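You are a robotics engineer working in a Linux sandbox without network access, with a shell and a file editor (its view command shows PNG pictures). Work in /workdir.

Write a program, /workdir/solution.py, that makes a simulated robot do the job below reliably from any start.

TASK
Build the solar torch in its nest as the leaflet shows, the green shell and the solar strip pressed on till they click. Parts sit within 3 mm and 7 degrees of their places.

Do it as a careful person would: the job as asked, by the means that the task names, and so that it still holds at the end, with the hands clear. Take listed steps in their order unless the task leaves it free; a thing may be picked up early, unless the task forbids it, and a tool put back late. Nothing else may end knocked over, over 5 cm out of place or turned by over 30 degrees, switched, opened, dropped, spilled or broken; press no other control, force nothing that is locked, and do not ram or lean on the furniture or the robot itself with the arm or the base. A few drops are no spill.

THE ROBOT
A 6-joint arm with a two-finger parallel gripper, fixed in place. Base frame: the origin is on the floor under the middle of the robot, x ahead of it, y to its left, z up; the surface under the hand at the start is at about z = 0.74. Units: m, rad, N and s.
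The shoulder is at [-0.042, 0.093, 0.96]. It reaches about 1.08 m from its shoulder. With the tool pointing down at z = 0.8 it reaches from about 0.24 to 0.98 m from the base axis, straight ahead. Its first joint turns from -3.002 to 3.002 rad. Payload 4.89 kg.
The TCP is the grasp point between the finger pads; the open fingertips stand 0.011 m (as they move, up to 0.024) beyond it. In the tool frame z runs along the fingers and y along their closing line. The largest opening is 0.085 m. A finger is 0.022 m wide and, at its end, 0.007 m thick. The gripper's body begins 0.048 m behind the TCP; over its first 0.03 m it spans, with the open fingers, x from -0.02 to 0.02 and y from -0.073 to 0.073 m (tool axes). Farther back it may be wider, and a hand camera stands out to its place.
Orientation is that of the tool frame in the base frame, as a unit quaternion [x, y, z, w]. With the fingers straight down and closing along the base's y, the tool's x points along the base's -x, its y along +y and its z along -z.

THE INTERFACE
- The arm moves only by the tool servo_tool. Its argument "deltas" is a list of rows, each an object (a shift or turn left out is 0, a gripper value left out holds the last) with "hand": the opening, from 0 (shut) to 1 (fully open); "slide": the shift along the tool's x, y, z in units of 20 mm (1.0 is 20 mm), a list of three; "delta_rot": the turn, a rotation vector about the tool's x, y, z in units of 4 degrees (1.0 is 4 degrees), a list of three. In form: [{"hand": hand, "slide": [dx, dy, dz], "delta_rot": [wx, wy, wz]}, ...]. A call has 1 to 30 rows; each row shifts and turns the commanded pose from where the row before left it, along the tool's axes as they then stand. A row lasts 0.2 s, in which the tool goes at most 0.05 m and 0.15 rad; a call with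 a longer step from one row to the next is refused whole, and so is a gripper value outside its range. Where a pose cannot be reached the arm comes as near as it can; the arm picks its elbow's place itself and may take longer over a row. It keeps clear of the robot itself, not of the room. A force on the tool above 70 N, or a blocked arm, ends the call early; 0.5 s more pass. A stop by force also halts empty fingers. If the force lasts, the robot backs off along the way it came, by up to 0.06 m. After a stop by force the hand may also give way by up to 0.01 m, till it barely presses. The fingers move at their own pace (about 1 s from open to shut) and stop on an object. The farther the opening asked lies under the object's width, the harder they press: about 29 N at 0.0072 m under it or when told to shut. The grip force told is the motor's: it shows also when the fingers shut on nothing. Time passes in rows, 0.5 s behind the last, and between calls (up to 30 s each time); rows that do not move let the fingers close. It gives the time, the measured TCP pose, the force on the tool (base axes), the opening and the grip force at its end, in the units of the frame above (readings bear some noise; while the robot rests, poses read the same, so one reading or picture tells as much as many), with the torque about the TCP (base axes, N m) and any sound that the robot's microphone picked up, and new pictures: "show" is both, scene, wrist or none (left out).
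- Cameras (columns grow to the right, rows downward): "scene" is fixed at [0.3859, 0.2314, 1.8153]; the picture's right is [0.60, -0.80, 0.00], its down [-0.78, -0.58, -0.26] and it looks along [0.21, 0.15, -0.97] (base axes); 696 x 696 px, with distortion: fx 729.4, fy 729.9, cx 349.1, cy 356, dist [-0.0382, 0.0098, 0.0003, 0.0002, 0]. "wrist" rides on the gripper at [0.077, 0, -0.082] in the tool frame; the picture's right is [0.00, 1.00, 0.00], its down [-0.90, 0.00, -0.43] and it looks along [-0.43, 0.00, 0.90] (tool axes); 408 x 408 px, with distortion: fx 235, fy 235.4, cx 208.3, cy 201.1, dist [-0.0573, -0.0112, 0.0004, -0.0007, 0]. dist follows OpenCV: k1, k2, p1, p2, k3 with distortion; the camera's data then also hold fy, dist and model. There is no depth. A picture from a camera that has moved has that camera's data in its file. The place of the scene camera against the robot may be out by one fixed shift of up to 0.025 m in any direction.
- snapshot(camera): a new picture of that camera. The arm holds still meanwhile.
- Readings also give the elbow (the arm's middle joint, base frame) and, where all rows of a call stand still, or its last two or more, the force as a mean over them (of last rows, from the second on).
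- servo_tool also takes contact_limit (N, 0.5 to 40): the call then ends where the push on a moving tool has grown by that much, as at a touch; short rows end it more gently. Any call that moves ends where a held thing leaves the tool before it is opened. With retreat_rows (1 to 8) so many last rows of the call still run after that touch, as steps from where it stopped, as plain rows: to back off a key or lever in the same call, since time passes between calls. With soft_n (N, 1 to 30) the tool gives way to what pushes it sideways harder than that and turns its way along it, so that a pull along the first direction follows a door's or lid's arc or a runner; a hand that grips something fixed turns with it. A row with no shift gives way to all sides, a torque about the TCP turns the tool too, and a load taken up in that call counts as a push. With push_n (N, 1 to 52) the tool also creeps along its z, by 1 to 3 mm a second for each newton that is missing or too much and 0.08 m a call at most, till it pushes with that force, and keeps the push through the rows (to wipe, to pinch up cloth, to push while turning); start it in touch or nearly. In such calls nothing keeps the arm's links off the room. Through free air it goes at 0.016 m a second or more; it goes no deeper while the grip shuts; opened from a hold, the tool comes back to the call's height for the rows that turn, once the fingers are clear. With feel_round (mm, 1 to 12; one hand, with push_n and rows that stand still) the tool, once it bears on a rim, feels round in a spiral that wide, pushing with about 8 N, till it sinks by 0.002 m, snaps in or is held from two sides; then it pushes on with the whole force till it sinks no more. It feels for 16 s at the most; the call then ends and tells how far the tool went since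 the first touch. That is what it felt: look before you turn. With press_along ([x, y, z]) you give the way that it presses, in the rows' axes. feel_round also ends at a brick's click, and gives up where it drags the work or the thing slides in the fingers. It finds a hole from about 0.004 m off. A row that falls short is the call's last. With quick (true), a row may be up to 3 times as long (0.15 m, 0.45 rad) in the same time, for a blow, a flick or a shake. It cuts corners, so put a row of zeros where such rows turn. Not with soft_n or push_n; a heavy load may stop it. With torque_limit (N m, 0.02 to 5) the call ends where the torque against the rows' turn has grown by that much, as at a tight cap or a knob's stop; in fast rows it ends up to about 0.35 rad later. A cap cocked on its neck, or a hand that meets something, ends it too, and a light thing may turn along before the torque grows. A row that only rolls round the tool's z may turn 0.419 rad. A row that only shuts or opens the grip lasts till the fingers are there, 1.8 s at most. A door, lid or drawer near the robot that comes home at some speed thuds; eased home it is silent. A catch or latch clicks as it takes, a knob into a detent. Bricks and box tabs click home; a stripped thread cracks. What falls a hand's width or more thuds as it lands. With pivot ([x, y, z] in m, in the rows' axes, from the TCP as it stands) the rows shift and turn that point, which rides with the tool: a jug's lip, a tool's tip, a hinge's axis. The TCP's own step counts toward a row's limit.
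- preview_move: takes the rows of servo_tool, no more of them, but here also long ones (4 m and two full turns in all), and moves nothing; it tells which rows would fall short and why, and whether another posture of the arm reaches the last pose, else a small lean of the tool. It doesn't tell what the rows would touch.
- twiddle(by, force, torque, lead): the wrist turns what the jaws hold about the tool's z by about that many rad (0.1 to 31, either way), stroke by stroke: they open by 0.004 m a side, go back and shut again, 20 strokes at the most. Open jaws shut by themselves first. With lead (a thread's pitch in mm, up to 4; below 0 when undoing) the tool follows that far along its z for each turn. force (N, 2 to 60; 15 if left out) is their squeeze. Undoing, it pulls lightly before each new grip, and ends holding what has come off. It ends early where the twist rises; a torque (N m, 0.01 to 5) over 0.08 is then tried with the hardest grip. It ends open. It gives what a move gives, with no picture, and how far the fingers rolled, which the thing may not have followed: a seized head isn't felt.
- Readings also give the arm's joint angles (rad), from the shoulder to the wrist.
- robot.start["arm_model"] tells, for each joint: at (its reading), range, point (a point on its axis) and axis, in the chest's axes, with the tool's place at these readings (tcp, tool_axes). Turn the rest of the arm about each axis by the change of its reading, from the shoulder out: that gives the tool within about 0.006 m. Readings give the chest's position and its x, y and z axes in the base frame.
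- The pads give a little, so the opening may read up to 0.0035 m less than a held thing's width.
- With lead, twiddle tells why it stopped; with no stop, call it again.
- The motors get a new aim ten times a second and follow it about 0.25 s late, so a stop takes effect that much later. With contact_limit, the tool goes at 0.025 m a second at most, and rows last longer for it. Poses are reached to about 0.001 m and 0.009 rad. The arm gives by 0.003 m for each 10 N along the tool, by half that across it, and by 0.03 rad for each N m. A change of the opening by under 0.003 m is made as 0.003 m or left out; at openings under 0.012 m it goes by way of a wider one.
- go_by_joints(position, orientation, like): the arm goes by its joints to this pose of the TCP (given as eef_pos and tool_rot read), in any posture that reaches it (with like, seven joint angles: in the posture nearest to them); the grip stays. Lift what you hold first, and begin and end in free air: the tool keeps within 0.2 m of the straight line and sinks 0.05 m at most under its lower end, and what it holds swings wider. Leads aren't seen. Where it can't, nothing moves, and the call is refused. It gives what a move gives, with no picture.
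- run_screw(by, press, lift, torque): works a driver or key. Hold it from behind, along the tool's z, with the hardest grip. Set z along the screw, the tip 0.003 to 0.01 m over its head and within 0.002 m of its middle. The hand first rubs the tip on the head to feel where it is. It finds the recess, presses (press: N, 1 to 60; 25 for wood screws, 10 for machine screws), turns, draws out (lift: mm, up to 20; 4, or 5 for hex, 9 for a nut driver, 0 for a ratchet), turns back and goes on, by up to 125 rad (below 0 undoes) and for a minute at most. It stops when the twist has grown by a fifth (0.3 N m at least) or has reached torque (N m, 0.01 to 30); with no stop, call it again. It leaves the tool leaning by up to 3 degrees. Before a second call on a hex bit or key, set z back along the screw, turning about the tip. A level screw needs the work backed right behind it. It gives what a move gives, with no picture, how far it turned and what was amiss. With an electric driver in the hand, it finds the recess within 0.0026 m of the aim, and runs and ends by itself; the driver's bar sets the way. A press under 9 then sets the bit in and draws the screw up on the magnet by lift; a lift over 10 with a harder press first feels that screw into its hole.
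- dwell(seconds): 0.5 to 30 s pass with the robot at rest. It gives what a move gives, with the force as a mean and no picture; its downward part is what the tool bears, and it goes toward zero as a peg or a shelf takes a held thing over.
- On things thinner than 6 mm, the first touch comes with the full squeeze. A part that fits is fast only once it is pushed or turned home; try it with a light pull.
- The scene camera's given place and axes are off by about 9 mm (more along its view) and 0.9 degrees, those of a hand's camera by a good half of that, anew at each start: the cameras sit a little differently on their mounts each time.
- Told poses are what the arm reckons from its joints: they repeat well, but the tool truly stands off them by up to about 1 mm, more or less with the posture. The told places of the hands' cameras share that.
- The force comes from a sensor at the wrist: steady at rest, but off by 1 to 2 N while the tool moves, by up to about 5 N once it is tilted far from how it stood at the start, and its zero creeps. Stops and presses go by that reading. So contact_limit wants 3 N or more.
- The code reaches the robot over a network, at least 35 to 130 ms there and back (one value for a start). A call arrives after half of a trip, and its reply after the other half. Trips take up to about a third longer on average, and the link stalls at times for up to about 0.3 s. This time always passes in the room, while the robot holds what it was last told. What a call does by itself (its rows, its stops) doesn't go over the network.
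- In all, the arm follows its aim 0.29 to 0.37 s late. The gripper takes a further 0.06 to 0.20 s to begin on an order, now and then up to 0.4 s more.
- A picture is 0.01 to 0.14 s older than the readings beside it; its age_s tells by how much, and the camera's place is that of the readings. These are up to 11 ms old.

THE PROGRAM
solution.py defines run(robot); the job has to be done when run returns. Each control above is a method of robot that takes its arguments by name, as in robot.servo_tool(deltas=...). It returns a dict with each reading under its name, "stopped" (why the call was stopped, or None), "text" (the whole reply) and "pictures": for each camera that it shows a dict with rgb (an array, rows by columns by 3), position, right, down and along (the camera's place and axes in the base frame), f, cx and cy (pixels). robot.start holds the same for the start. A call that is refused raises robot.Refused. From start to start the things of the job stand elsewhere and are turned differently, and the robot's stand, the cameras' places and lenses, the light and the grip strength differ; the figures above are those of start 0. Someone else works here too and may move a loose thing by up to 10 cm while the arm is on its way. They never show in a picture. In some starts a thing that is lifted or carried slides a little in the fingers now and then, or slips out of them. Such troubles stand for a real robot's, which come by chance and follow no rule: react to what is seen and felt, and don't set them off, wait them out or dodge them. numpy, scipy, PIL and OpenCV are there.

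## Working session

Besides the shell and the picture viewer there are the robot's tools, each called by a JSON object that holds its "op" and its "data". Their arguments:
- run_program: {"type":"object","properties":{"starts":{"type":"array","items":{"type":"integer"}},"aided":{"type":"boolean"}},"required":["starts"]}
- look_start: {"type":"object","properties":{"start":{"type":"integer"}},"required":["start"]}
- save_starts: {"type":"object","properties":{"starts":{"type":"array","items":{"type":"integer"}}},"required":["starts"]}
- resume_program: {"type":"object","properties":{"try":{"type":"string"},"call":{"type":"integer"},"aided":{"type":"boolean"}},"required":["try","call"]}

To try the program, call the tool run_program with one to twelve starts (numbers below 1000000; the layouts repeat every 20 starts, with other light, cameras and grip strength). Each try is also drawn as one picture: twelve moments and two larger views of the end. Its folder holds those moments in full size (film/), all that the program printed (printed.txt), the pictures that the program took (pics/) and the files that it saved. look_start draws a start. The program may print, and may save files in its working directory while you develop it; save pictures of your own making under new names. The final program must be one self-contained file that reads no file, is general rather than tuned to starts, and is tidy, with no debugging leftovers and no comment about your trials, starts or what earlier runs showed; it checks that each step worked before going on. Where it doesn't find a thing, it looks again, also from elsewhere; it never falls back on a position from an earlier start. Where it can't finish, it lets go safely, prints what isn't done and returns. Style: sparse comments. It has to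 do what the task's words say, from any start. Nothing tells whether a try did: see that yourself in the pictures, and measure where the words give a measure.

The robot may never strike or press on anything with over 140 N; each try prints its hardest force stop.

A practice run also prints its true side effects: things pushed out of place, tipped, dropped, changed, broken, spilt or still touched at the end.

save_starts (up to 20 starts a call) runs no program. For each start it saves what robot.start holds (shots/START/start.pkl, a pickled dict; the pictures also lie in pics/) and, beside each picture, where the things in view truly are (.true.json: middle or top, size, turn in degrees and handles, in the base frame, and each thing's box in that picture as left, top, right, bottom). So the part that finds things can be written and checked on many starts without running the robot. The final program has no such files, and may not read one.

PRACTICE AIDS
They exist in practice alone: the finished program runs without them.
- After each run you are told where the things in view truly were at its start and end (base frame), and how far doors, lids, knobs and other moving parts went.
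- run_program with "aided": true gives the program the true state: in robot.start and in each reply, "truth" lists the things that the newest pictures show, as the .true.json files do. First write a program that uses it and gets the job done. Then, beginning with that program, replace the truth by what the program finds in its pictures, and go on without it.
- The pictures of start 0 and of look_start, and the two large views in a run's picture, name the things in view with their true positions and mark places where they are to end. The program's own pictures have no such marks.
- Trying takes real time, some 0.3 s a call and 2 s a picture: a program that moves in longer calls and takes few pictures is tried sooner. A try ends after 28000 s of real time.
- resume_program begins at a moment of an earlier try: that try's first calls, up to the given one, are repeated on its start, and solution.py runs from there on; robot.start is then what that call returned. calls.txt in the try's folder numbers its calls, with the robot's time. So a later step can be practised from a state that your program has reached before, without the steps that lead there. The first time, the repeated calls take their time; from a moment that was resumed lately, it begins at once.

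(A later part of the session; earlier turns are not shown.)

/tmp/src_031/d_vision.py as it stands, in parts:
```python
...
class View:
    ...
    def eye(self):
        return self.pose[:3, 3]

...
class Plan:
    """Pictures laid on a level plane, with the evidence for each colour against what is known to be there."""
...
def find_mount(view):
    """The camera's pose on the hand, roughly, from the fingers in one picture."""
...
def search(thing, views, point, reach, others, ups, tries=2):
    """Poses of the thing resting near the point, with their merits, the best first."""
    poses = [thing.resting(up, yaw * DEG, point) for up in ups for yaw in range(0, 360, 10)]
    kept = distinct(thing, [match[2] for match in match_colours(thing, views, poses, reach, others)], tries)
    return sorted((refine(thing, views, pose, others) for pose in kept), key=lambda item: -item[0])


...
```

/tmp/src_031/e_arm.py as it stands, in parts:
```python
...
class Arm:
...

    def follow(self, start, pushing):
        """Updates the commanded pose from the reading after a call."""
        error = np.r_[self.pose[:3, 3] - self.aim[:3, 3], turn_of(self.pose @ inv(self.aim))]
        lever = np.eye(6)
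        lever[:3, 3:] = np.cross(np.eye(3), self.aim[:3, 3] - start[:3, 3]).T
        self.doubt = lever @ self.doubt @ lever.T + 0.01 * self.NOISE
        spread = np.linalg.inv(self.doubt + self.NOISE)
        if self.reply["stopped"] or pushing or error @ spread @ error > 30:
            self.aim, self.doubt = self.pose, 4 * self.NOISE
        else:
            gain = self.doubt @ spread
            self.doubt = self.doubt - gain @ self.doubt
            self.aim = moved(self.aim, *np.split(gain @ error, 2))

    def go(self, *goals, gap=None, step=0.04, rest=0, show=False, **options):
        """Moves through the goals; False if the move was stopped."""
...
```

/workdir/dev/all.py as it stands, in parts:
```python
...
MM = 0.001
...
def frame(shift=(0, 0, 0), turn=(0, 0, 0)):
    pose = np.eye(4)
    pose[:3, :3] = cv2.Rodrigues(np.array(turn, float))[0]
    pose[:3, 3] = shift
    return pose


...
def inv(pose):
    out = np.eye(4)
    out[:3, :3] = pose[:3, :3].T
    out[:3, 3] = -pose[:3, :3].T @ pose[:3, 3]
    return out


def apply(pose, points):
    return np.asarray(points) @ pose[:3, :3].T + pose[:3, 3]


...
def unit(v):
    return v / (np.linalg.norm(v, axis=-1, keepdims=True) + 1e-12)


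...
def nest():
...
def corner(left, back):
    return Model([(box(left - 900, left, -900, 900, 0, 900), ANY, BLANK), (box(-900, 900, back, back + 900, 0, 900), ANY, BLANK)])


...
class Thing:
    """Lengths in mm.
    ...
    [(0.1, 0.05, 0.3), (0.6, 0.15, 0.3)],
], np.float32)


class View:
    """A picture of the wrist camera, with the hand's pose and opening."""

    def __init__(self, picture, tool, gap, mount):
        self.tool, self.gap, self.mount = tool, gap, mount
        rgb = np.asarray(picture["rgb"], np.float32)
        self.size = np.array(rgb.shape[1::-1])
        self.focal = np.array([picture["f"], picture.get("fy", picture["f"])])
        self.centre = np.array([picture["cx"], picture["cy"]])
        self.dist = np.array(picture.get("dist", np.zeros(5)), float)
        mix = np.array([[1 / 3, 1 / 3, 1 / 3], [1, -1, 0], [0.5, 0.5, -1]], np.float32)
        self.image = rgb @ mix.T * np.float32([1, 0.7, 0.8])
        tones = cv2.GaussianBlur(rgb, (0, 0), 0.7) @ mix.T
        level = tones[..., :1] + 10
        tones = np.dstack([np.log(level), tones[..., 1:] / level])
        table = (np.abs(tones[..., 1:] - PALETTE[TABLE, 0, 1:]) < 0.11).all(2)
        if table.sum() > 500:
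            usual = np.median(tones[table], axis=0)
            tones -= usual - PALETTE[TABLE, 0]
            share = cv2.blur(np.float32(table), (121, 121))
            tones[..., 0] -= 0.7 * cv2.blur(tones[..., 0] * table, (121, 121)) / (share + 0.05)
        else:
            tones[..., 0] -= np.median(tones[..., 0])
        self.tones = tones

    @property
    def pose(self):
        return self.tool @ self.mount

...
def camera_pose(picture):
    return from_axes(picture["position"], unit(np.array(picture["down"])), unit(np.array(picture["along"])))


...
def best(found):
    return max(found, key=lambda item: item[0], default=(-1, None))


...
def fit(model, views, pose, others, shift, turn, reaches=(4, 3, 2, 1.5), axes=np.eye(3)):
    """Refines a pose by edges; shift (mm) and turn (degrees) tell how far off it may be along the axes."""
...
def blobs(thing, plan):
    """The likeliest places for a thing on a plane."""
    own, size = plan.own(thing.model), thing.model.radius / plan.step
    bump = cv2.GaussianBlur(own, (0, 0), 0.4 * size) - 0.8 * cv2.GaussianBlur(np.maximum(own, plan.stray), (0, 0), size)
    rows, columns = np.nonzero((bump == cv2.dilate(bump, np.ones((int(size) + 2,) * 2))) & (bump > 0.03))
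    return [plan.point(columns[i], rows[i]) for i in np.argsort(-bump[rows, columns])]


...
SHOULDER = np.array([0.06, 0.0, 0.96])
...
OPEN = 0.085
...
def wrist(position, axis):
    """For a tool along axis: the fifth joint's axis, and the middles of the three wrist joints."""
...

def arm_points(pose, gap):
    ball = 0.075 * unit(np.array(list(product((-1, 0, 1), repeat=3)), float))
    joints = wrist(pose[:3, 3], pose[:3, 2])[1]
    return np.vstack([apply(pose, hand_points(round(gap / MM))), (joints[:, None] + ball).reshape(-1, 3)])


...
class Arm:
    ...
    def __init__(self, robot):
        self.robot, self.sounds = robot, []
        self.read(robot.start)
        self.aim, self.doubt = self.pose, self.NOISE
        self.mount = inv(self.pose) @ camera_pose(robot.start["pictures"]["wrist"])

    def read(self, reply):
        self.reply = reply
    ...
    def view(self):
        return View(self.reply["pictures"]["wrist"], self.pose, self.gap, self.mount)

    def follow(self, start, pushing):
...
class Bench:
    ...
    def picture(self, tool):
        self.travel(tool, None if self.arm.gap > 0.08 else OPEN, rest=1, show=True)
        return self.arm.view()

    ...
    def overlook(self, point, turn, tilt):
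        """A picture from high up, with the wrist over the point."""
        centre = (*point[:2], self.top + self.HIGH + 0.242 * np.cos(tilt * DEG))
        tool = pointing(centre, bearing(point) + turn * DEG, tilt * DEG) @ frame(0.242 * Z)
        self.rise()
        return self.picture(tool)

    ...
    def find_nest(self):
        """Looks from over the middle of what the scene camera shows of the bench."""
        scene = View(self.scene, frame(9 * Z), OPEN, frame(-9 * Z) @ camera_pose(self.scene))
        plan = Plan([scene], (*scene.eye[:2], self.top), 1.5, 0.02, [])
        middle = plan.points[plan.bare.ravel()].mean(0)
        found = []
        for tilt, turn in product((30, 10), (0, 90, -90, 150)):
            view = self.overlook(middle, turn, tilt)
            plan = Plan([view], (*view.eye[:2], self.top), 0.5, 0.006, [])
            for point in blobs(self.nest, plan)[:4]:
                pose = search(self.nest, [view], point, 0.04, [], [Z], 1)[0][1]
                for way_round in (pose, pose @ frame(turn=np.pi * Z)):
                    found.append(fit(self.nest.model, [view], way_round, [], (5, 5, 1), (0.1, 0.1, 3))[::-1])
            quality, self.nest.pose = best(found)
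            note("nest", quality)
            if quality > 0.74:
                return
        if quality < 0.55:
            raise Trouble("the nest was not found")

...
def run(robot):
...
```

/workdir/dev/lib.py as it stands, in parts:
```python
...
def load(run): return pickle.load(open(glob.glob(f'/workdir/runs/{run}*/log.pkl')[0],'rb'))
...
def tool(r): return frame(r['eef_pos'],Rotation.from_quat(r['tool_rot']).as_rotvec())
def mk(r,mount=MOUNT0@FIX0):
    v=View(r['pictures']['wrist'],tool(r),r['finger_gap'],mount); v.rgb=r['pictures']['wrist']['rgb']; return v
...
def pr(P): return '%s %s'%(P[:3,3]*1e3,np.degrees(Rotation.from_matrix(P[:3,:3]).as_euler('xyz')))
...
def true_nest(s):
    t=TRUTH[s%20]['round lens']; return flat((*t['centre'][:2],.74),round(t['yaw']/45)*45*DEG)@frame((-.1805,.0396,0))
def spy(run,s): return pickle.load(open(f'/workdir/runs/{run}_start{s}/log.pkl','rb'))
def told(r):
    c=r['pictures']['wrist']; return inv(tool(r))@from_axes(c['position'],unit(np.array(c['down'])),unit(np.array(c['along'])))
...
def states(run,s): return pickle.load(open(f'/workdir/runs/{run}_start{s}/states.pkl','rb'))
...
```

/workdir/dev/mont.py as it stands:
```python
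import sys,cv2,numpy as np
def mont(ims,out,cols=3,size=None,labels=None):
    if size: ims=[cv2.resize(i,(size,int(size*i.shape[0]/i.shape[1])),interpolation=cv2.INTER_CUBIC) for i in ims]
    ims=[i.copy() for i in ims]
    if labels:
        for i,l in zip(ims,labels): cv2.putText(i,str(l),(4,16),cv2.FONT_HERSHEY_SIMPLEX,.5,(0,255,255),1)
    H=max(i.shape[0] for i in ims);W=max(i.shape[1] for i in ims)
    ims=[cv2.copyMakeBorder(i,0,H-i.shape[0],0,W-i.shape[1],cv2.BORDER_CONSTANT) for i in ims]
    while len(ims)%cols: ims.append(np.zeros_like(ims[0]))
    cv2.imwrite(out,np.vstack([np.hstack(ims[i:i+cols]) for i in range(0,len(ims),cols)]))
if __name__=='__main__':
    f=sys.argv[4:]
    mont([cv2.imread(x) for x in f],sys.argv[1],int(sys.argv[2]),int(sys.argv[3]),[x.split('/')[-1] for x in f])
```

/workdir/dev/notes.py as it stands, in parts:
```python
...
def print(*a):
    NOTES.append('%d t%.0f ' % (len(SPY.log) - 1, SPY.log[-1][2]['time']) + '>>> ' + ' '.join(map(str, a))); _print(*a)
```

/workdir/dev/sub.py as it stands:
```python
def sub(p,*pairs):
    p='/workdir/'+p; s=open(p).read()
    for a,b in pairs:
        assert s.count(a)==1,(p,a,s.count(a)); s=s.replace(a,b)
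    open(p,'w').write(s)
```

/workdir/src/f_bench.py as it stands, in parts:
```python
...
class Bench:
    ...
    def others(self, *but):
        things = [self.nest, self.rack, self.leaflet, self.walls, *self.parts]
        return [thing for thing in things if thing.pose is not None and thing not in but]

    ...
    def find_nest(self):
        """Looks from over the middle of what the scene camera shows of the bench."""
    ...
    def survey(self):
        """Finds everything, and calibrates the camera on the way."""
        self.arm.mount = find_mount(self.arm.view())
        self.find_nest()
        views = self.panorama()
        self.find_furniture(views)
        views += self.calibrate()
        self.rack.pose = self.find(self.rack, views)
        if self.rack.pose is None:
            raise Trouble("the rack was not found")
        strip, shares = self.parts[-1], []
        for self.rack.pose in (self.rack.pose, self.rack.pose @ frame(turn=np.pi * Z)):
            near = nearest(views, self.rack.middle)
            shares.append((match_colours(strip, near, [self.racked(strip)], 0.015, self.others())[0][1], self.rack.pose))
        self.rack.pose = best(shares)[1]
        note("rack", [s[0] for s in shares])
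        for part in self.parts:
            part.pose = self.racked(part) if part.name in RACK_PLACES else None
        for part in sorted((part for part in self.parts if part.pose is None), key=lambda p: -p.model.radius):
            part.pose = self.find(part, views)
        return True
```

View /workdir/runs/032_start135/film.png

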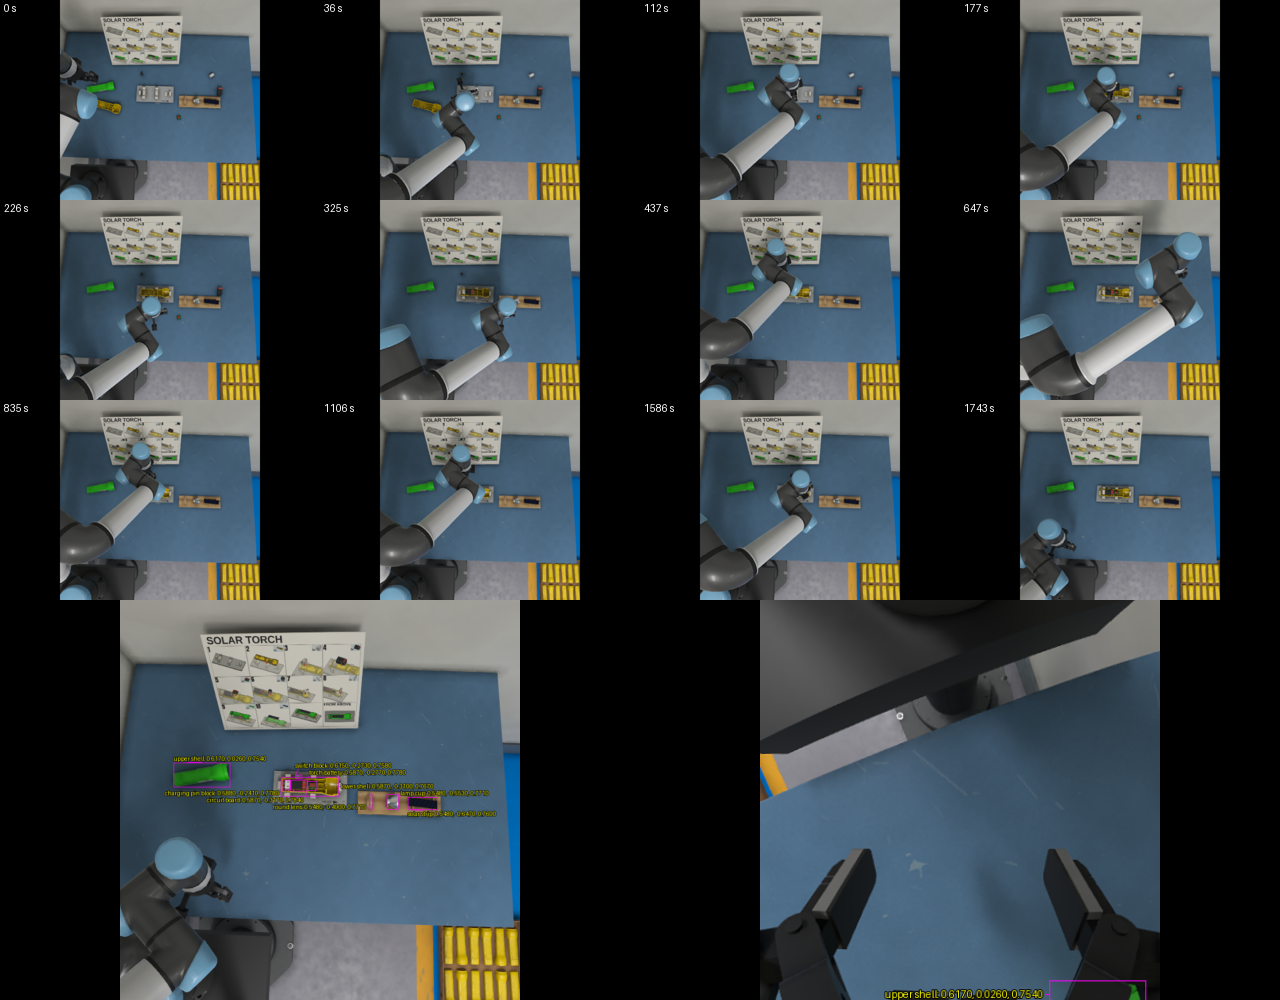

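```bash
cd /workdir/dev; cat > t135.py <<'E'
from lib import *
L=spy('032',135); S=states('032',135)
st=S[-1]; N=st['poses']['nest']; print(pr(N), st['bounds'])
for i in range(226,len(L)):
    n,kw,r=L[i]; print(i,r['eef_pos'],r.get('elbow'),r.get('joint_angles',r.get('joint angles')),r['stopped'], apply(inv(N),r['elbow']))
print(L[0][2].keys()); print(L[0][2]['arm_model'])
print(L[230][2]['text'])
E
python t135.py; sed -n 100,112p ../runs/032_start135/notes.txt | cut -c1-200
```

```text
[ 587.72 -309.78  739.28] [  0.04  -0.   -90.02] (array([-0.59, -0.38]), array([0.59, 0.4 ]))
226 [0.6768, -0.2526, 0.808] [0.2732, -0.1349, 1.3021] [-0.592, 0.635, 0.0, 1.632, 2.269, 1.571, 1.789] None [-0.17 -0.31  0.56]
227 [0.7005, -0.2312, 0.8078] [0.2871, -0.1298, 1.295] [-0.545, 0.663, 0.0, 1.583, 2.244, 1.569, 1.791] None [-0.18 -0.3   0.56]
228 [0.719, -0.2336, 0.8082] [0.2989, -0.133, 1.2859] [-0.534, 0.698, 0.0, 1.517, 2.211, 1.571, 0.234] None [-0.18 -0.29  0.55]
229 [0.2934, -0.0531, 0.8026] [0.0861, -0.006, 1.3839] [-0.478, 0.061, 0.0, 2.512, 2.14, 1.88, 2.56] None [-0.3  -0.5   0.65]
230 [0.2846, -0.0656, 0.8835] [-0.051, 0.1149, 1.3541] [-0.759, -0.386, 0.0, 2.529, 1.892, 1.674, -0.393] stopped in row 28: the arm was blocked (upper arm on something outside); the commanded pose is now the measured one [-0.42 -0.64  0.62]
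231 [0.2837, -0.0636, 0.8824] [-0.051, 0.1149, 1.3541] [-0.759, -0.384, 0.0, 2.531, 1.888, 1.672, -0.393] stopped in row 2: the arm was blocked; the commanded pose is now the measured one [-0.42 -0.64  0.62]
dict_keys(['stopped', 'text', 'time', 'eef_pos', 'tool_rot', 'ft_force', 'moment', 'finger_gap', 'finger_force', 'joint angles', 'elbow', 'chest position', 'chest axes', 'truth', 'pictures', 'arm_model'])
{'at': [-0.30439, -0.00559, 0.0, 1.76907, 1.76261, 1.57097, -0.30404], 'range': [[-2.96706, 2.96706], [-1.65806, 1.95477], [0.0, 0.0], [0.03491, 2.86234], [-1.15192, 4.76475], [-2.96706, 2.96706], [-3.05433, 3.05433]], 'point': [[0.06, 0.0, 0.0], [0.1014, 0.1317, 0.0], [0.1014, 0.1317, 0.0], [0.0598, 0.0074, 0.425], [0.4269, -0.1079, 0.3499], [0.465, 0.0133, 0.3499], [0.5603, -0.0167, 0.2498]], 'axis': [[0.0, 0.0, 1.0], [0.2996, 0.9541, 0.0], [0.0, 0.0, 0.0], [0.2996, 0.9541, 0.0], [-0.2996, -0.9541, 0.0], [-0.9541, 0.2996, 0.0008], [-0.0008, 0.0001, -1.0]], 'slides': [False, False, False, False, False, False, False], 'tcp': [0.5602, -0.0167, 0.1078], 'tool_axes': [[-1.0, 0.0002, 0.0008], [0.0002, 1.0, 0.0001], [-0.0008, 0.0001, -1.0]]}
time: 1739.8
eef_pos: [0.2846, -0.0656, 0.8835]
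tool_rot: [0.174, 0.975, 0.026, -0.132]
ft_force: [0.2, -1.4, -2.0]
mean force: [-0.28, -0.88, -1.87]
moment: [0.18, 0.11, -0.04]
finger_gap: 0.0851
finger_force: 0.0
joint angles: [-0.759, -0.386, 0.0, 2.529, 1.892, 1.674, -0.393]
elbow: [-0.051, 0.1149, 1.3541]
joints allow a turn about the tool's z of: [3.316, -2.618]
the upper arm leant on something, up to 100 N
chest position: [-0.0006, -0.0023, 0.9601]
chest axes: [[1.0, 0.0, 0.0008], [0.0, 1.0, 0.0028], [-0.0008, -0.0028, 1.0]]
hardest press of base, trunk or arm so far: 94 N
stops so far: 1
stopped in row 28: the arm was blocked (upper arm on something outside); the commanded pose is now the measured one
127 t445 hover switch 0.567 0.59 [0.302 0.478 -0.]
129 t449 gripped switch 12.20 [-0.17 0.00 -0.16] 26.00
132 t456 >>> switch: INJECT switch left the tool
137 t467 torch [0.86 0.86 0.363 0.355] [0.294 -0.81 0.351] [2.25 0.057 -0.27]
137 t467 locate switch [0.00 0.00 0.00 -0.06 -0.06 -0.06 -0.06]
137 t467 >>> not there switch
139 t504 torch [0.81 0.82 0.361 0.526] [0.213 -0.82 0.351] [2.81 0.066 -0.16]
139 t504 locate switch [0.00 0.00 0.00 0.284 0.271 0.263 0.261]
139 t504 >>> not there switch
141 t540 locate switch []
141 t540 >>> not there switch
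143 t577 locate switch [0.001 0. 0.]
143 t577 >>> not there switch
```

```bash
cd /workdir/dev; cp -r ../src /tmp/src_032; cat > ed1.py <<'E'
from sub import sub
sub('src/e_arm.py',
('''def arm_points(pose, gap):
    ball = 0.075 * unit(np.array(list(product((-1, 0, 1), repeat=3)), float))
    joints = wrist(pose[:3, 3], pose[:3, 2])[1]
''','''def elbow(first):
    """The two ends of the elbow, given the first wrist joint."""
    span, ahead = np.linalg.norm(first - SHOULDER), unit(first - SHOULDER)
    along, across = (span ** 2 + 0.425 ** 2 - 0.392 ** 2) / (2 * span), unit(np.cross(Z, ahead))
    middle = SHOULDER + along * ahead + np.sqrt(max(0.425 ** 2 - along ** 2, 0)) * np.cross(ahead, across)
    return middle, middle + 0.17 * across


def arm_points(pose, gap):
    ball = 0.075 * unit(np.array(list(product((-1, 0, 1), repeat=3)), float))
    joints = wrist(pose[:3, 3], pose[:3, 2])[1]
    joints = np.vstack([joints, *elbow(joints[0])])
'''),
('''        self.mount = inv(self.pose) @ camera_pose(robot.start["pictures"]["wrist"])
''','''        self.mount = inv(self.pose) @ camera_pose(robot.start["pictures"]["wrist"])
        self.gains = np.ones(3)
'''),
('''        return View(self.reply["pictures"]["wrist"], self.pose, self.gap, self.mount)
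''','''        return View(self.reply["pictures"]["wrist"], self.gains, self.pose, self.gap, self.mount)
'''))
sub('src/d_vision.py',
('''], np.float32)


class View:
    """A picture of the wrist camera, with the hand's pose and opening."""

    def __init__(self, picture, tool, gap, mount):
        self.tool, self.gap, self.mount = tool, gap, mount
        rgb = np.asarray(picture["rgb"], np.float32)
''','''], np.float32)
MIX = np.array([[1 / 3, 1 / 3, 1 / 3], [1, -1, 0], [0.5, 0.5, -1]], np.float32)
TABLE_RGB = np.array([71.5, 98.3, 121.3])


def tones_of(rgb):
    tones = cv2.GaussianBlur(np.float32(rgb), (0, 0), 0.7) @ MIX.T
    level = tones[..., :1] + 10
    return np.dstack([np.log(level), tones[..., 1:] / level])


def white_balance(picture):
    """The gains of the channels that undo a camera's colour cast, from the dull blue of the bench's top."""
    hues, usual = tones_of(picture["rgb"])[..., 1:], (-0.25, -0.35)
    for spread in (0.2, 0.12, 0.08, 0.06):
        table = (np.abs(hues - usual) < spread).all(2)
        usual = np.median(hues[table], axis=0)
    gains = TABLE_RGB / np.median(picture["rgb"][table], axis=0)
    return gains / gains.mean()


class View:
    """A picture of the wrist camera, with the hand's pose and opening."""

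    def __init__(self, picture, gains, tool, gap, mount):
        self.tool, self.gap, self.mount = tool, gap, mount
        rgb = np.float32(picture["rgb"] * gains)
'''),
('''        mix = np.array([[1 / 3, 1 / 3, 1 / 3], [1, -1, 0], [0.5, 0.5, -1]], np.float32)
        self.image = rgb @ mix.T * np.float32([1, 0.7, 0.8])
        tones = cv2.GaussianBlur(rgb, (0, 0), 0.7) @ mix.T
        level = tones[..., :1] + 10
        tones = np.dstack([np.log(level), tones[..., 1:] / level])
''','''        self.image = rgb @ MIX.T * np.float32([1, 0.7, 0.8])
        tones = tones_of(rgb)
'''))
sub('src/f_bench.py',
('''        scene = View(self.scene, frame(9 * Z), OPEN, frame(-9 * Z) @ camera_pose(self.scene))
''','''        scene = View(self.scene, white_balance(self.scene), frame(9 * Z), OPEN, frame(-9 * Z) @ camera_pose(self.scene))
'''),
('''            view = self.overlook(middle, turn, tilt)
''','''            self.overlook(middle, turn, tilt)
            self.arm.gains = white_balance(self.arm.reply["pictures"]["wrist"])
            view = self.arm.view()
'''))
E
cd /workdir; python dev/ed1.py 2>&1 || (cd dev; python ed1.py); diff -r /tmp/src_032 src | grep -c '^>'; cat dev/sub.py; cat dev/t_sv2.py; cat dev/t_reg2.py; cat dev/notes.py; grep -n "View(" dev/*.py | grep -v all.py
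```

```text
37
def sub(p,*pairs):
    p='/workdir/'+p; s=open(p).read()
    for a,b in pairs:
        assert s.count(a)==1,(p,a,s.count(a)); s=s.replace(a,b)
    open(p,'w').write(s)
import sys,lib; from lib import *
k,n=int(sys.argv[1]),int(sys.argv[2])
for d in sorted(sum((glob.glob(f'/workdir/runs/{r}_start*') for r in sys.argv[3:]),[]))[k::n]:
    L=pickle.load(open(d+'/log.pkl','rb')); s=int(d.split('start')[-1]); S=pickle.load(open(d+'/states.pkl','rb'))[0]
    st=pickle.load(open(f'/workdir/shots/{s%20}/start.pkl','rb'))
    class R: start=dict(L[0][2],pictures=dict(L[0][2]['pictures'],scene=st['pictures']['scene']))
    j=Job(R); shots=iter([r for _,_,r in L[1:] if (r.get('pictures') or {}).get('wrist')]); out=[]; lib.note=lambda *a: out.append(a)
    def picture(tool): j.arm.read(next(shots)); j.arm.aim=j.arm.pose; return j.arm.view()
    j.picture=picture; j.rise=lambda: None; j.look=lambda *a: [picture(None)]
    t0=time.time()
    try: j.survey()
    except Trouble as e: print(d[-11:],'TROUBLE',e); continue
    txt=[]
    for t in (j.nest,j.rack,j.leaflet):
        a=apart(t.pose,S['poses'][t.name])
        if a[0]>(.02 if t is j.leaflet else .003) or a[1]>3*DEG: txt.append('%s differs %.0f/%.0f'%(t.name,a[0]/MM,a[1]/DEG))
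    worst=[0,0]
    for p in j.parts:
        if p.name in RACK_PLACES: continue
        t=truth_at(L,12,p.name)
        for i,P in enumerate((p.pose,S['poses'][p.name])):
            e=np.linalg.norm((apply(P,p.model.middle)-t['centre'])[:2])/MM if P is not None else 999
            if e>6: txt.append('%s %s %.0f'%('old' if i else 'NEW',p.name,e))
            else: worst[i]=max(worst[i],e)
    print(d[-11:],'nest',['%.2f'%a[1] for a in out if a[0]=='nest'],'rack',np.round([a[1] for a in out if a[0]=='rack'][0],2),np.round(worst,1),txt,'%.0fs'%(time.time()-t0),flush=True)
import sys,lib; from lib import *
from t_loc import err
out=[]; lib.note=lambda *a: out.append(a)
k,n,astray=int(sys.argv[1]),int(sys.argv[2]),int(sys.argv[3])
for spec in (sys.argv[4:] or open('cases.txt').read().split())[k::n]:
    run,s,at=spec.split('/'); L=spy(run,s); st=[x for x in states(run,s) if x['at']==int(at)][-1]; j=job_at(L,st); p=j.by[st['part']]; vs=pics(L,st); j.lean=3; j.astray=bool(astray)
    t=truth_at(L,st['at'],p.name); t0=time.time(); j.take_in(p,vs); pose=j.locate(p,vs); f=out[-1][2]
    if pose is None: txt='NONE'
    else:
        e,y,ti=err(L,st,p,pose); bad=np.abs(e[:2]).max()>2.2 or abs(e[2])>3 or (abs(y)>6 and p.symmetry!=ROUND and abs(t['tilt']-90)>25) or (abs(ti)>7 and (abs(ti+2*t['tilt']-180)>7 or p.symmetry!=ROUND)); txt='%s %s %.0f %.0f'%('BAD' if bad else 'ok',e.round(1),y,ti)
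    print(spec,p.name[:7],np.round(apply(inv(j.nest.pose),t['centre'])/MM),t['tilt'],txt,'m%.2f'%max(f,default=0),'%.0fs'%(time.time()-t0),flush=True)


_NAMES={'lower shell':'lower shell','pin block':'charging pin block','battery':'torch battery','circuit board':'circuit board','switch':'switch block','lamp cup':'lamp cup','lens':'round lens','green shell':'upper shell','solar strip':'solar strip','leaflet':'leaflet'}
def _fmt(a):
    if isinstance(a, Thing): return a.name
    if isinstance(a, (float, np.floating)): return '%.2f' % a if abs(a) > .8 or a == 0 else ('%.3f' % a).rstrip('0')[:5]
    if isinstance(a, (list, tuple, np.ndarray)): return '[' + ' '.join(_fmt(x) for x in a) + ']'
    return str(a)
NOTES, STATES = [], []
def note(*a):
    import sys
    log = SPY.log
    if a[0] == 'state':
        job = sys._getframe(1).f_locals['self']
        STATES.append(dict(tag=a[1], part=a[2].name, at=len(log) - 1, mount=job.arm.mount.copy(), top=job.top, bounds=job.bounds, done=[p.name for p in job.done], in_hand=job.in_hand,
                           poses={t.name: t.pose for t in [job.nest, job.rack, job.leaflet, job.walls, *job.parts]}))
        return
    if a[0] in ('truth', 'find'):
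        part = a[1]; job = sys._getframe(1).f_locals['self']
        pose = part.pose if part.pose is not None else (job.arm.pose @ job.in_hand if job.held is part else None)
        if a[0] == 'find': pose = best(sys._getframe(1).f_locals['found'])[1]
        ts = [t for _, _, r in log[-(1 if a[0] == 'truth' else 12):] for t in r.get('truth') or [] if t['name'] == _NAMES.get(part.name)]
        if ts and pose is not None:
            t = ts[-1]; R = flat(Z, yaw_of(pose))[:3, :3]
            a = a + ('err', (apply(pose, part.model.middle) - t['centre']) @ R / MM, 'yaw %.0f' % ((yaw_of(pose) / DEG - t['yaw'] + 180) % 360 - 180), 'tilt %.0f/%s' % (np.arccos(min(pose[2, 2], 1)) / DEG, t['tilt']))
        elif a[0] == 'truth': return
    NOTES.append('%d t%.0f ' % (len(log) - 1, log[-1][2]['time']) + ' '.join(_fmt(x) for x in a))
_print = print
def print(*a):
    NOTES.append('%d t%.0f ' % (len(SPY.log) - 1, SPY.log[-1][2]['time']) + '>>> ' + ' '.join(map(str, a))); _print(*a)
dev/ed1.py:23:('''        return View(self.reply["pictures"]["wrist"], self.pose, self.gap, self.mount)
dev/ed1.py:24:''','''        return View(self.reply["pictures"]["wrist"], self.gains, self.pose, self.gap, self.mount)
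dev/ed1.py:73:('''        scene = View(self.scene, frame(9 * Z), OPEN, frame(-9 * Z) @ camera_pose(self.scene))
dev/ed1.py:74:''','''        scene = View(self.scene, white_balance(self.scene), frame(9 * Z), OPEN, frame(-9 * Z) @ camera_pose(self.scene))
dev/lib.py:11:    v=View(r['pictures']['wrist'],tool(r),r['finger_gap'],mount); v.rgb=r['pictures']['wrist']['rgb']; return v
dev/t_mid.py:5:    scene = View(picture, frame((0, 0, 9)), OPEN, frame((0, 0, -9)) @ camera_pose(picture))
dev/t_nest.py:3:V=[View(r['pictures']['wrist']) for t,r in L if t=='nest']
dev/t_nest.py:32:    r=L[i][1]; v=View(r['pictures']['wrist']); v.told=MOUNT; g=r['finger_gap']*1e3
dev/t_table.py:12:    v=View(p,cam,0.085,np.eye(4))
dev/tune.py:69:    V=[View(L[i][1]['pictures']['wrist']) for i in idx]
dev/x4.py:6:    scene = View(picture, frame((0, 0, 9)), OPEN, frame((0, 0, -9)) @ camera_pose(picture))
```

```bash
cd /workdir/dev; cat > ed2.py <<'E'
from sub import sub
sub('src/d_vision.py',('[71.5, 98.3, 121.3]','[75, 98.5, 117.5]'))
sub('src/e_arm.py',
('''        self.mount = inv(self.pose) @ camera_pose(robot.start["pictures"]["wrist"])
        self.gains = np.ones(3)
''','''        self.mount, self.gains = None, np.ones(3)
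'''),
('''    def follow(self, start, pushing):
''','''    def find_camera(self):
        self.go(gap=OPEN, rest=2, show=True)
        self.mount = inv(self.pose) @ camera_pose(self.reply["pictures"]["wrist"])
        self.mount = find_mount(self.view())

    def follow(self, start, pushing):
'''))
sub('src/f_bench.py',
('''        self.arm.mount = find_mount(self.arm.view())
        self.find_nest()
''','''        for thing in self.others():
            thing.pose = None
        self.arm.find_camera()
        self.find_nest()
'''))
sub('dev/lib.py',
('''v=View(r['pictures']['wrist'],tool(r)''','''v=View(r['pictures']['wrist'],GAINS,tool(r)'''),
('''def spy(run,s): return pickle.load(open(f'/workdir/runs/{run}_start{s}/log.pkl','rb'))
''','''GAINS=np.ones(3)
def spy(run,s):
    L=pickle.load(open(f'/workdir/runs/{run}_start{s}/log.pkl','rb'))
    P=[r['pictures']['wrist'] for _,_,r in L if (r.get('pictures') or {}).get('wrist')]
    GAINS[:]=white_balance(P[1 if int(run[:3])<33 else 2])
    return L
'''))
sub('dev/t_sv2.py',
('''    j.picture=picture;''','''    j.arm.go=(lambda *a,**k: True) if int(d.split('/')[-1][:3])<33 else (lambda *a,**k: picture(None)); j.arm.mount=np.eye(4); j.picture=picture;'''))
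E
python ed2.py; cat > t_wb.py <<'E'
from lib import *
import re
seen={}
for f in sorted(glob.glob('/workdir/runs/*/pics/000_scene.png')):
    seen.setdefault(int(re.search(r'start(\d+)/',f).group(1)),f)
G=[];M={}
for s,f in sorted(seen.items()):
    pic=json.load(open(f[:-3]+'json')); pic['rgb']=cv2.imread(f)[...,::-1]
    g=white_balance(pic); G.append(g)
    scene = View(pic, g, frame(9 * Z), OPEN, frame(-9 * Z) @ camera_pose(pic))
    plan = Plan([scene], (*scene.eye[:2], .74), 1.5, 0.02, [])
    m=apply(inv(true_nest(s)),plan.points[plan.bare.ravel()].mean(0))
    M.setdefault(s%20,[]).append((int(m[0]*1e3),int(m[1]*1e3)))
G=np.array(G); print(G.mean(0),G.std(0),G.min(0),G.max(0))
for k in sorted(M): print(k,M[k])
E
export OMP_NUM_THREADS=1 OPENBLAS_NUM_THREADS=1; python t_wb.py
```

```text
[1.06 0.99 0.95] [0.03 0.01 0.03] [0.93 0.97 0.89] [1.12 1.01 1.06]
0 [(14, 12), (-136, -26), (-24, -6), (34, 36), (27, 0), (-5, -14), (-22, -2)]
1 [(136, -31), (61, -24), (73, -53), (59, -18), (-30, -23), (37, -20), (-84, -54)]
2 [(-14, -19), (-14, -68), (-89, -16), (-32, -23), (30, -47), (-130, -32), (40, -27)]
3 [(-67, -43), (34, -5), (1, -62), (-113, -27), (11, -5), (-43, -10), (19, 1)]
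4 [(-21, -13), (-5, -11), (-11, -46), (-10, -12), (-66, 6), (14, -17), (-11, -43)]
5 [(-12, -34), (-76, -82), (-90, -49), (-116, -50), (-27, -21), (-64, -28)]
6 [(-20, -26), (37, -24), (5, -7), (-4, -51), (-5, -17), (-20, -39), (64, -8)]
7 [(13, 24), (-151, -22), (104, 2), (-37, -6), (-138, -27), (18, -20), (-27, 21)]
8 [(-53, 12), (48, 0), (-16, -7), (79, -30), (14, -13), (73, -33), (-59, 0)]
9 [(-18, -18), (-35, 9), (61, -5), (30, -8), (-33, -4), (31, -22)]
10 [(-144, -48), (-139, -64), (85, -5), (113, -9), (31, -27), (109, -23), (89, -1)]
11 [(-12, -9), (-35, -83), (-37, -57), (-5, -55), (-24, -29), (-18, 9)]
12 [(8, 5), (254, -96), (-92, -40), (27, -39), (-54, -18), (-9, -49), (-80, -25)]
13 [(18, -64), (61, -4), (21, -31), (-4, -19), (96, -10), (41, -41)]
14 [(19, 17), (10, -3), (62, -18), (50, -17), (15, -10), (-53, -23)]
15 [(8, -13), (30, -19), (72, -30), (95, -34), (-97, -32), (77, -18)]
16 [(-130, -51), (-50, -108), (-212, -117), (-50, 1), (-16, -2)]
17 [(42, -30), (57, -19), (12, -49), (34, -32), (11, -9), (58, -41)]
18 [(-101, -92), (69, -56), (16, -75), (-127, -78), (-53, -68), (13, -17)]
19 [(-146, -49), (-8, -33), (36, 0), (-115, -27), (-11, 0)]
```

```bash
cd /workdir/dev; cat > t_elbow.py <<'E'
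from lib import *
for d in sorted(sum((glob.glob(f'/workdir/runs/{r}_start*') for r in ('017','018','029','030','031','032')),[])):
    try: S=pickle.load(open(d+'/states.pkl','rb'))[0]
    except Exception: continue
    L=pickle.load(open(d+'/log.pkl','rb')); W=corner(S['bounds'][0][0]/MM,S['bounds'][1][1]/MM); N=S['poses']['nest']
    c=[];e=[]
    for _,_,r in L:
        P=tool(r); a,b=elbow(wrist(P[:3,3],P[:3,2])[1][0]); e.append(np.linalg.norm(a-r['elbow']))
        q=apply(inv(N),b); c.append(min(q[0]-S['bounds'][0][0],S['bounds'][1][1]-q[1])-.075)
    if min(c)<.08: print(d[-12:],'start %.3f min %.3f at %d, n<.02: %d; elbow err %.3f'%(c[0],min(c),np.argmin(c),sum(np.array(c)<.02),max(e)))
E
export OMP_NUM_THREADS=1 OPENBLAS_NUM_THREADS=1; python t_elbow.py
```

```text
/029_start95 start 0.031 min 0.021 at 1, n<.02: 0; elbow err 0.008
030_start103 start 0.095 min 0.069 at 250, n<.02: 0; elbow err 0.007
031_start115 start 0.056 min 0.054 at 1, n<.02: 0; elbow err 0.008
032_start124 start 0.054 min 0.052 at 1, n<.02: 0; elbow err 0.007
032_start135 start 0.045 min -0.025 at 230, n<.02: 4; elbow err 0.008
```

```bash
cd /workdir/dev; export OMP_NUM_THREADS=1 OPENBLAS_NUM_THREADS=1; cat > t134b.py <<'E'
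from lib import *
L=spy('032',134); print(GAINS)
nest_=Thing('nest',nest())
P=[r for _,_,r in L if (r.get('pictures') or {}).get('wrist')]
mount=find_mount(mk(P[0],told(P[0])))
for r in P[1:]:
    view=mk(r,mount); plan = Plan([view], (*view.eye[:2], .74), 0.5, 0.006, []); found=[]
    for point in blobs(nest_, plan)[:4]:
        pose = search(nest_, [view], point, 0.04, [], [Z], 1)[0][1]
        for way_round in (pose, pose @ frame(turn=np.pi * Z)):
            found.append(fit(nest_.model, [view], way_round, [], (5, 5, 1), (0.1, 0.1, 3))[::-1])
    q,p=best(found); print(q,pr(inv(true_nest(134))@p))
E
python t134b.py; (python t_sv2.py 0 2 030 031 > /tmp/sv0.txt 2>&1 & python t_sv2.py 1 2 030 031 > /tmp/sv1.txt 2>&1; wait); cat /tmp/sv0.txt /tmp/sv1.txt
```

```text
[1.18 0.96 0.86]
0.8594354563982779 [1.69 1.5  0.44] [ 0.26 -0.17 -0.13]
0.8911028880952496 [0.88 1.4  0.71] [0.16 0.14 0.01]
0.8244342293339348 [1.26 0.48 0.64] [-0.01 -0.1  -0.02]
0.8501615222326603 [0.68 0.69 0.84] [-0.2   0.08 -0.07]
0.9101392583804558 [0.94 1.52 0.06] [ 0.2  -0.06  0.01]
0.8649052321302438 [1.01 1.41 0.22] [ 0.11  0.02 -0.06]
0.8853153188926945 [1.48 0.84 0.5 ] [-0.02 -0.15 -0.03]
0.8923124437536031 [0.74 0.67 0.32] [-0.07  0.   -0.13]
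30_start100 nest ['0.84'] rack [ 0.25 -0.72] [1. 1.] [] 25s
30_start102 nest ['0.76'] rack [ 0.1  -0.68] [2.6 2.7] [] 53s
30_start104 nest ['0.87'] rack [ 0.23 -0.96] [1.8 1.8] [] 44s
30_start106 nest ['0.88'] rack [ 0.25 -0.93] [0.7 0.7] [] 20s
30_start108 nest ['0.85'] rack [ 0.21 -0.85] [1.3 1.3] [] 38s
30_start110 nest ['0.78'] rack [ 0.18 -1.  ] [1. 1.] [] 39s
31_start112 nest ['0.76'] rack [ 0.24 -0.74] [1.6 1.6] [] 49s
31_start114 nest ['0.82'] rack [ 0.16 -0.7 ] [1.2 1.2] [] 111s
31_start116 nest ['0.91'] rack [ 0.28 -0.96] [1.9 1.9] [] 49s
31_start118 nest ['0.88'] rack [ 0.22 -0.8 ] [2. 2.] [] 28s
31_start120 nest ['0.88'] rack [ 0.26 -0.81] [1.1 1.2] [] 24s
31_start122 nest ['0.83'] rack [ 0.19 -0.67] [0.9 0.9] [] 61s
30_start101 nest ['0.87'] rack [ 0.46 -0.68] [1.2 1.2] ['old switch 622'] 44s
30_start103 nest ['0.85'] rack [ 0.17 -0.75] [1.2 1.2] [] 24s
30_start105 nest ['0.86'] rack [ 0.41 -0.58] [1.1 1.1] [] 22s
30_start107 nest ['0.85'] rack [ 0.23 -0.79] [1.6 1.6] [] 35s
30_start109 nest ['0.88'] rack [ 0.22 -0.79] [1.7 1.8] [] 40s
30_start111 nest ['0.82'] rack [ 0.23 -0.9 ] [1.6 1.6] ['NEW pin block 7', 'old pin block 7'] 48s
31_start113 nest ['0.80'] rack [ 0.18 -0.68] [1.8 1.8] [] 43s
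31_start115 nest ['0.76'] rack [ 0.19 -0.99] [2.2 2.2] [] 33s
31_start117 nest ['0.80'] rack [-1.    0.21] [1.5 1.5] [] 38s
31_start119 nest ['0.89'] rack [ 0.24 -0.73] [1.4 1.4] [] 50s
31_start121 nest ['0.81'] rack [ 0.43 -0.47] [1.7 1.7] [] 21s
31_start123 nest ['0.87'] rack [ 0.11 -1.01] [1.8 1.8] [] 38s
```

```bash
cd /workdir/dev; wc -w cases.txt; ls -lt /tmp/*.txt | head; export OMP_NUM_THREADS=1 OPENBLAS_NUM_THREADS=1; (timeout 560 python t_reg2.py 0 2 1 > /tmp/wb0.txt 2>&1 & timeout 560 python t_reg2.py 1 2 1 > /tmp/wb1.txt 2>&1; wait); cat /tmp/wb0.txt /tmp/wb1.txt
```

```text
128 cases.txt
-rw-r--r-- 1 agent agent  739 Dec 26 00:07 /tmp/sv0.txt
-rw-r--r-- 1 agent agent  796 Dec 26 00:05 /tmp/sv1.txt
-rw-r--r-- 1 agent agent 1499 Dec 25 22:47 /tmp/p0.txt
-rw-r--r-- 1 agent agent 1078 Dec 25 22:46 /tmp/p1.txt
-rw-r--r-- 1 agent agent 5245 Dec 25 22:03 /tmp/sw_new.txt
-rw-r--r-- 1 agent agent 2585 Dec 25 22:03 /tmp/sw_new1.txt
-rw-r--r-- 1 agent agent 2660 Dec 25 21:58 /tmp/sw_new0.txt
-rw-r--r-- 1 agent agent 5227 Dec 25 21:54 /tmp/sw_old.txt
-rw-r--r-- 1 agent agent 2565 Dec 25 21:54 /tmp/sw_old1.txt
-rw-r--r-- 1 agent agent 2662 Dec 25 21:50 /tmp/sw_old0.txt
017/20/82 switch [-54. 114.  11.] 0 ok [-0.7 -0.   0.1] 1 0 m0.65 2s
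017/24/143 lens [137. -41.   8.] 15 ok [-0.1  0.1  0.5] -17 149 m1.00 22s
017/26/78 circuit [367. 124.   7.] 0 ok [-0.7  1.1 -0.9] -2 0 m0.52 3s
017/26/159 switch [   4. -142.   10.] 0 ok [-0.1 -0.3  0.9] 1 0 m0.59 2s
017/32/137 lens [183. -40.  31.] 98 ok [0.1 0.5 0.3] 11 -15 m0.86 22s
018/47/70 circuit [153. 119.   8.] 0 ok [-0.4  0.4 -0.9] -0 1 m0.85 3s
018/50/68 circuit [ 73. 155.   7.] 0 ok [-0.3  0.  -0.5] -0 0 m0.81 3s
018/51/121 circuit [   2. -136.    8.] 0 ok [ 0.3  0.1 -0.9] 1 0 m0.84 3s
019/52/114 lamp cu [127. -19.  15.] 0 ok [0.6 0.5 0.2] -11 1 m0.89 2s
019/53/69 battery [ 252. -103.   14.] 90 ok [ 1.1  0.1 -0.2] 0 -0 m0.76 2s
019/53/210 solar s [185.  13.   1.] 0 ok [0.3 1.  0.5] 0 0 m0.96 2s
019/54/101 pin blo [  -1. -135.   11.] 0 ok [-0.6  0.4  0.1] 0 0 m0.98 2s
019/54/216 lens [182. -40.  30.] 98 ok [0.4 0.4 0.7] 4 -1 m0.82 20s
019/55/112 switch [-54. 151.   7.] 90 ok [-0.6  1.5  0.5] 3 -0 m0.70 39s
019/56/81 battery [  37. -121.   11.] 0 ok [-0.6 -0.3 -0.1] 0 0 m0.79 2s
019/56/180 lens [147. -27.  31.] 91 ok [-0.2 -0.  -0.1] 36 -2 m0.90 20s
019/57/127 lamp cu [269. -66.  22.] 66 ok [-0.5 -0.2 -0.8] -31 -0 m0.73 23s
019/58/111 pin blo [  25. -200.   10.] 180 ok [-0.8 -0.1  0.1] -0 -0 m0.71 3s
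019/59/27 lower s [-257.   70.   11.] 5 ok [ 0.1  0.3 -1.3] -0 -0 m1.02 3s
019/60/87 switch [11. 47. 18.] 0 ok [0.4 0.  0.1] 0 1 m0.65 43s
020/52/26 lower s [-170.  -57.   15.] 8 ok [ 0.4  0.5 -1.7] 0 0 m0.95 43s
020/52/122 lamp cu [122. -56.  15.] 61 ok [-0.3 -0.6 -0.7] -72 0 m0.80 25s
020/53/82 battery [ 252. -135.   12.] 0 ok [ 1.1 -0.5 -0.7] 0 1 m0.83 2s
020/53/220 solar s [  83. -192.    2.] 0 ok [-0.5 -1.3  0.9] -0 0 m1.06 3s
020/55/112 switch [-67. 104.  10.] 0 ok [ 0.3 -0.7  0.9] 0 0 m0.70 41s
020/57/27 lower s [-153.  -73.   10.] 5 ok [-0.4  0.8 -1.7] 0 -0 m0.80 36s
020/57/172 lamp cu [350.  44.  15.] 61 ok [ 0.3  0.4 -0.5] 72 0 m0.87 2s
020/58/136 battery [-33.   1.  38.] 3 ok [-0.  -0.4  0.1] -0 -0 m0.75 56s
020/58/264 solar s [100. -68.   7.] 7 ok [0.6 0.7 0.2] -0 0 m0.93 53s
020/59/130 lens [78. -1. 40.] 88 ok [-0.3 -0.1  0. ] -53 1 m0.86 1s
020/60/79 battery [80. 89. 11.] 180 BAD [-0.3 -0.3 -0.2] 180 -0 m0.79 46s
020/60/177 lamp cu [59. -1. 41.] 86 ok [ 0.5 -0.   0.8] -48 -0 m0.86 19s
020/60/250 solar s [308. -93.   3.] 0 ok [-0.   0.4 -0.5] -0 0 m0.93 3s
017/24/96 switch [ -37. -107.   11.] 0 ok [0.9 0.1 0.4] -1 0 m0.73 42s
017/26/68 circuit [370. 134.   7.] 0 ok [-0.2  0.7 -0.3] -0 0 m0.61 3s
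017/26/88 circuit [363. 107.   7.] 0 ok [-0.1  0.6 -0.1] -0 0 m0.59 3s
017/27/64 circuit [ 80. 162.   8.] 0 ok [ 0.3 -0.2 -0.9] -0 0 m0.83 3s
018/46/96 switch [ -44. -134.   11.] 0 ok [-0.6 -0.  -0.3] -0 0 m0.67 2s
018/49/48 battery [ 203. -271.   12.] 0 ok [-0.6 -0.  -0.6] 0 1 m0.87 2s
018/51/84 circuit [130.  -4.   8.] 180 BAD [ 0.4  0.  -0.7] -179 -0 m0.75 37s
019/52/26 lower s [-173.  -54.   15.] 8 ok [ 0.6  1.1 -2.9] 0 -1 m0.94 4s
019/53/41 pin blo [-93. 129.  11.] 0 ok [-0.3  0.9 -0.6] 0 0 m0.98 3s
019/53/125 switch [-43. 120.  10.] 0 ok [1.2 0.1 0.4] -0 0 m0.82 2s
019/54/45 pin blo [ 19. 115.  12.] 90 ok [ 0.9  0.4 -0.1] 18 -1 m0.87 3s
019/54/173 switch [-6. 76. 11.] 0 ok [0.2 0.1 0.8] -0 0 m0.72 41s
019/55/41 pin blo [327. 151.  11.] 0 ok [-0.9 -0.8 -0.2] 1 1 m1.02 2s
019/56/43 pin blo [ 153. -105.   11.] 90 ok [ 0.4 -0.1 -0.5] 34 -0 m0.86 2s
019/56/139 lamp cu [65. -2. 30.] 12 ok [-0.3  0.3  0.7] 33 -1 m0.87 44s
019/57/27 lower s [-155.  -76.   11.] 5 ok [-0.   0.3 -2. ] -0 -0 m0.83 3s
019/58/51 pin blo [  67. -100.    9.] 128 ok [ 0.  -0.4  0. ] 1 -0 m0.85 2s
019/58/166 battery [-31.   0.  38.] 3 ok [-0.8 -0.5  0.6] 0 -2 m0.69 56s
019/59/132 lens [78. -1. 40.] 88 ok [0.3 0.8 0. ] -54 0 m0.81 1s
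019/61/41 pin blo [13. 78. 11.] 0 ok [-0.  -0.1 -0.5] -0 0 m0.96 3s
020/52/94 switch [-43. 146.  10.] 0 ok [ 0.4  0.4 -0. ] -1 0 m0.64 38s
020/52/192 solar s [  66. -116.    2.] 0 ok [-0.4 -0.2 -0. ] 0 0 m1.04 3s
020/53/197 solar s [162. -32.  15.] 162 ok [0.3 0.7 0.4] -0 -0 m0.86 49s
020/55/41 pin blo [336. 139.  12.] 0 ok [-1.8 -0.9 -0.4] 0 0 m0.96 2s
020/55/155 lens [179. -41.  31.] 82 ok [ 1.2 -0.6  0.7] 5 16 m0.84 22s
020/57/129 switch [  -2. -140.   11.] 0 ok [-0.8 -0.6  0.3] -0 0 m0.55 2s
020/58/42 pin blo [ 18. -95.  10.] 180 ok [0.2 0.1 0.4] 0 -0 m0.82 3s
020/58/181 lamp cu [66. -1. 30.] 10 ok [-0.9 -0.5  1. ] 6 -0 m0.84 42s
020/59/27 lower s [-261.   65.   11.] 5 ok [ 0.1 -0.3 -1.2] 0 -0 m1.01 3s
020/59/147 green s [ 14. -76.  40.] 17 ok [-0.2 -0.5 -0.5] -0 1 m0.80 28s
020/60/149 switch [23. 44. 18.] 0 ok [-0.1  0.1  0.6] -1 0 m0.66 44s
020/60/241 solar s [306. -86.   7.] 15 ok [ 0.2 -0.1  0.7] -0 -1 m0.89 51s
020/60/258 solar s [ 320. -132.    3.] 0 ok [-0.5 -0.6 -1. ] -0 0 m1.04 3s
```

```bash
cd /tmp; grep -h -E "020/60/79|018/51/84" *.txt | sort | uniq -c; cd /workdir; sed -n 150,200p src/g_job.py; dev/build.sh; tail -3 solution.py | cut -c1-80
```

```text
      1 018/51/84 circuit [130.  -4.   8.] 180 BAD [ 0.4  0.  -0.7] -179 -0 m0.75 37s
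      1 018/51/84 circuit [130.  -4.   8.] 180 BAD [ 0.4  0.  -0.7] -179 -0 m0.76 35s
      1 018/51/84 circuit [130.  -4.   8.] 180 BAD [ 0.4  0.1 -0.7] -179 -0 m0.76 10s
      1 018/51/84 circuit [130.  -4.   8.] 180 BAD [ 0.4  0.1 -0.7] -179 -0 m0.76 2s
      1 020/60/79 battery [80. 89. 11.] 180 BAD [-0.3 -0.3 -0.2] 180 -0 m0.79 46s
      1 020/60/79 battery [80. 89. 11.] 180 BAD [-0.3 -0.3 -0.2] 180 -0 m0.80 19s
      1 020/60/79 battery [80. 89. 11.] 180 BAD [-0.3 -0.3 -0.2] 180 -0 m0.80 1s
      1 020/60/79 battery [80. 89. 11.] 180 BAD [-0.3 -0.3 -0.2] 180 -0 m0.80 35s
        raise Failure(f"the {part.name} was not found")

    # ---- choosing grips

    def fits(self, part, tool, width):
        """The widest opening with which the hand can come down to that pose, or None."""
        if not (reachable(tool) and reachable(raised(tool, 0.11)) and tool[2, 2] < -0.4 and abs(tool[2, 1]) < 0.4):
            return None
        others = self.others(part, self.lower) if self.near_seat(part) else self.others(part)
        margin = max(1, 2 * self.bumps - 1) * MM
        for opening in (width + 14 * MM, width + 9 * MM, width + 5 * MM):
            stages = (0, width), (0, opening), (0.02, opening)
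            clear = all(self.clearance(raised(tool, h), gap, others, -0.5 * MM - margin) > margin for h, gap in stages)
            if clear and self.open_above(tool, opening):
                return opening
        return None

    def direct_grip(self, part, pose):
        """A grip with which the part can go from that pose straight to its seat."""
        seat, found = self.seat(part), []
        obstacles = [thing for thing in self.others(part, self.nest, *self.done) if thing is not self.rack]
        for rank, (x, y, z, turn, width) in enumerate(part.grips):
            width *= MM
            for same, flip in product(part.looks_like(pose), (0, 180)):
                local = pointing((x * MM, y * MM, z * MM + tip(width)), (turn + flip) * DEG)
                opening = self.fits(part, same @ local, width)
                if opening and reachable(seat @ local) and self.clearance(seat @ local, opening, obstacles) > 2 * MM:
                    rolls = np.array([roll_of(tool) for tool in (self.arm.aim, same @ local, seat @ local)])
                    cost = rank + 0.2 * np.abs(np.diff(rolls)).sum() - 250 * (opening - width) + 20 * (same @ local)[2, 2]
                    # The thin strip is only caught by fingertips that bear on what it lies on.
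                    sink = frame((z + 1) * MM * Z * (part is self.strip))
                    found.append((-cost, Grip(same @ local @ sink, same, width, opening)))
        return best(found)[1]

    def room(self, part, point):
        """How far a point of the bench's top is from the other things; none beyond its edges."""
        return self.on_bench(point) * min(t.model.distance(apply(inv(t.pose), [point + 0.005 * Z]), 0.2) for t in self.others(part))

    def free_spot(self, part):
        """A clear place on the bench, near the front of the nest."""
        spots = sorted(product(np.arange(-0.3, 0.31, 0.03), np.arange(-0.26, -0.09, 0.03)), key=lambda s: np.hypot(s[0], s[1] + 0.1))
        points = [apply(self.nest.pose, (x, y, 0)) for x, y in spots]
        points = [p for p in points if np.linalg.norm((p - SHOULDER)[:2]) > 0.42]
        return max(points, key=lambda point: min(self.room(part, point), part.model.radius + 0.05))

    def can_topple(self, part, tool):
        """Whether a part stood on its end has room to fall after the hand, as that backs away."""
        foot, back = np.r_[tool[:2, 3], self.top], -unit(tool[:3, 2] * (1, 1, 0))
        return self.free(tool @ BACK_OFF, OPEN) and all(self.room(part, foot + k * part.model.radius * back) > 0.04 for k in (1, 1.6, 2.2))

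    def any_grips(self, part):
    except Exception: print(_traceback.format_exc())
    finally:
        _pickle.dump(SPY.log, open('log.pkl', 'wb')); _pickle.dump(STATES, open(
```

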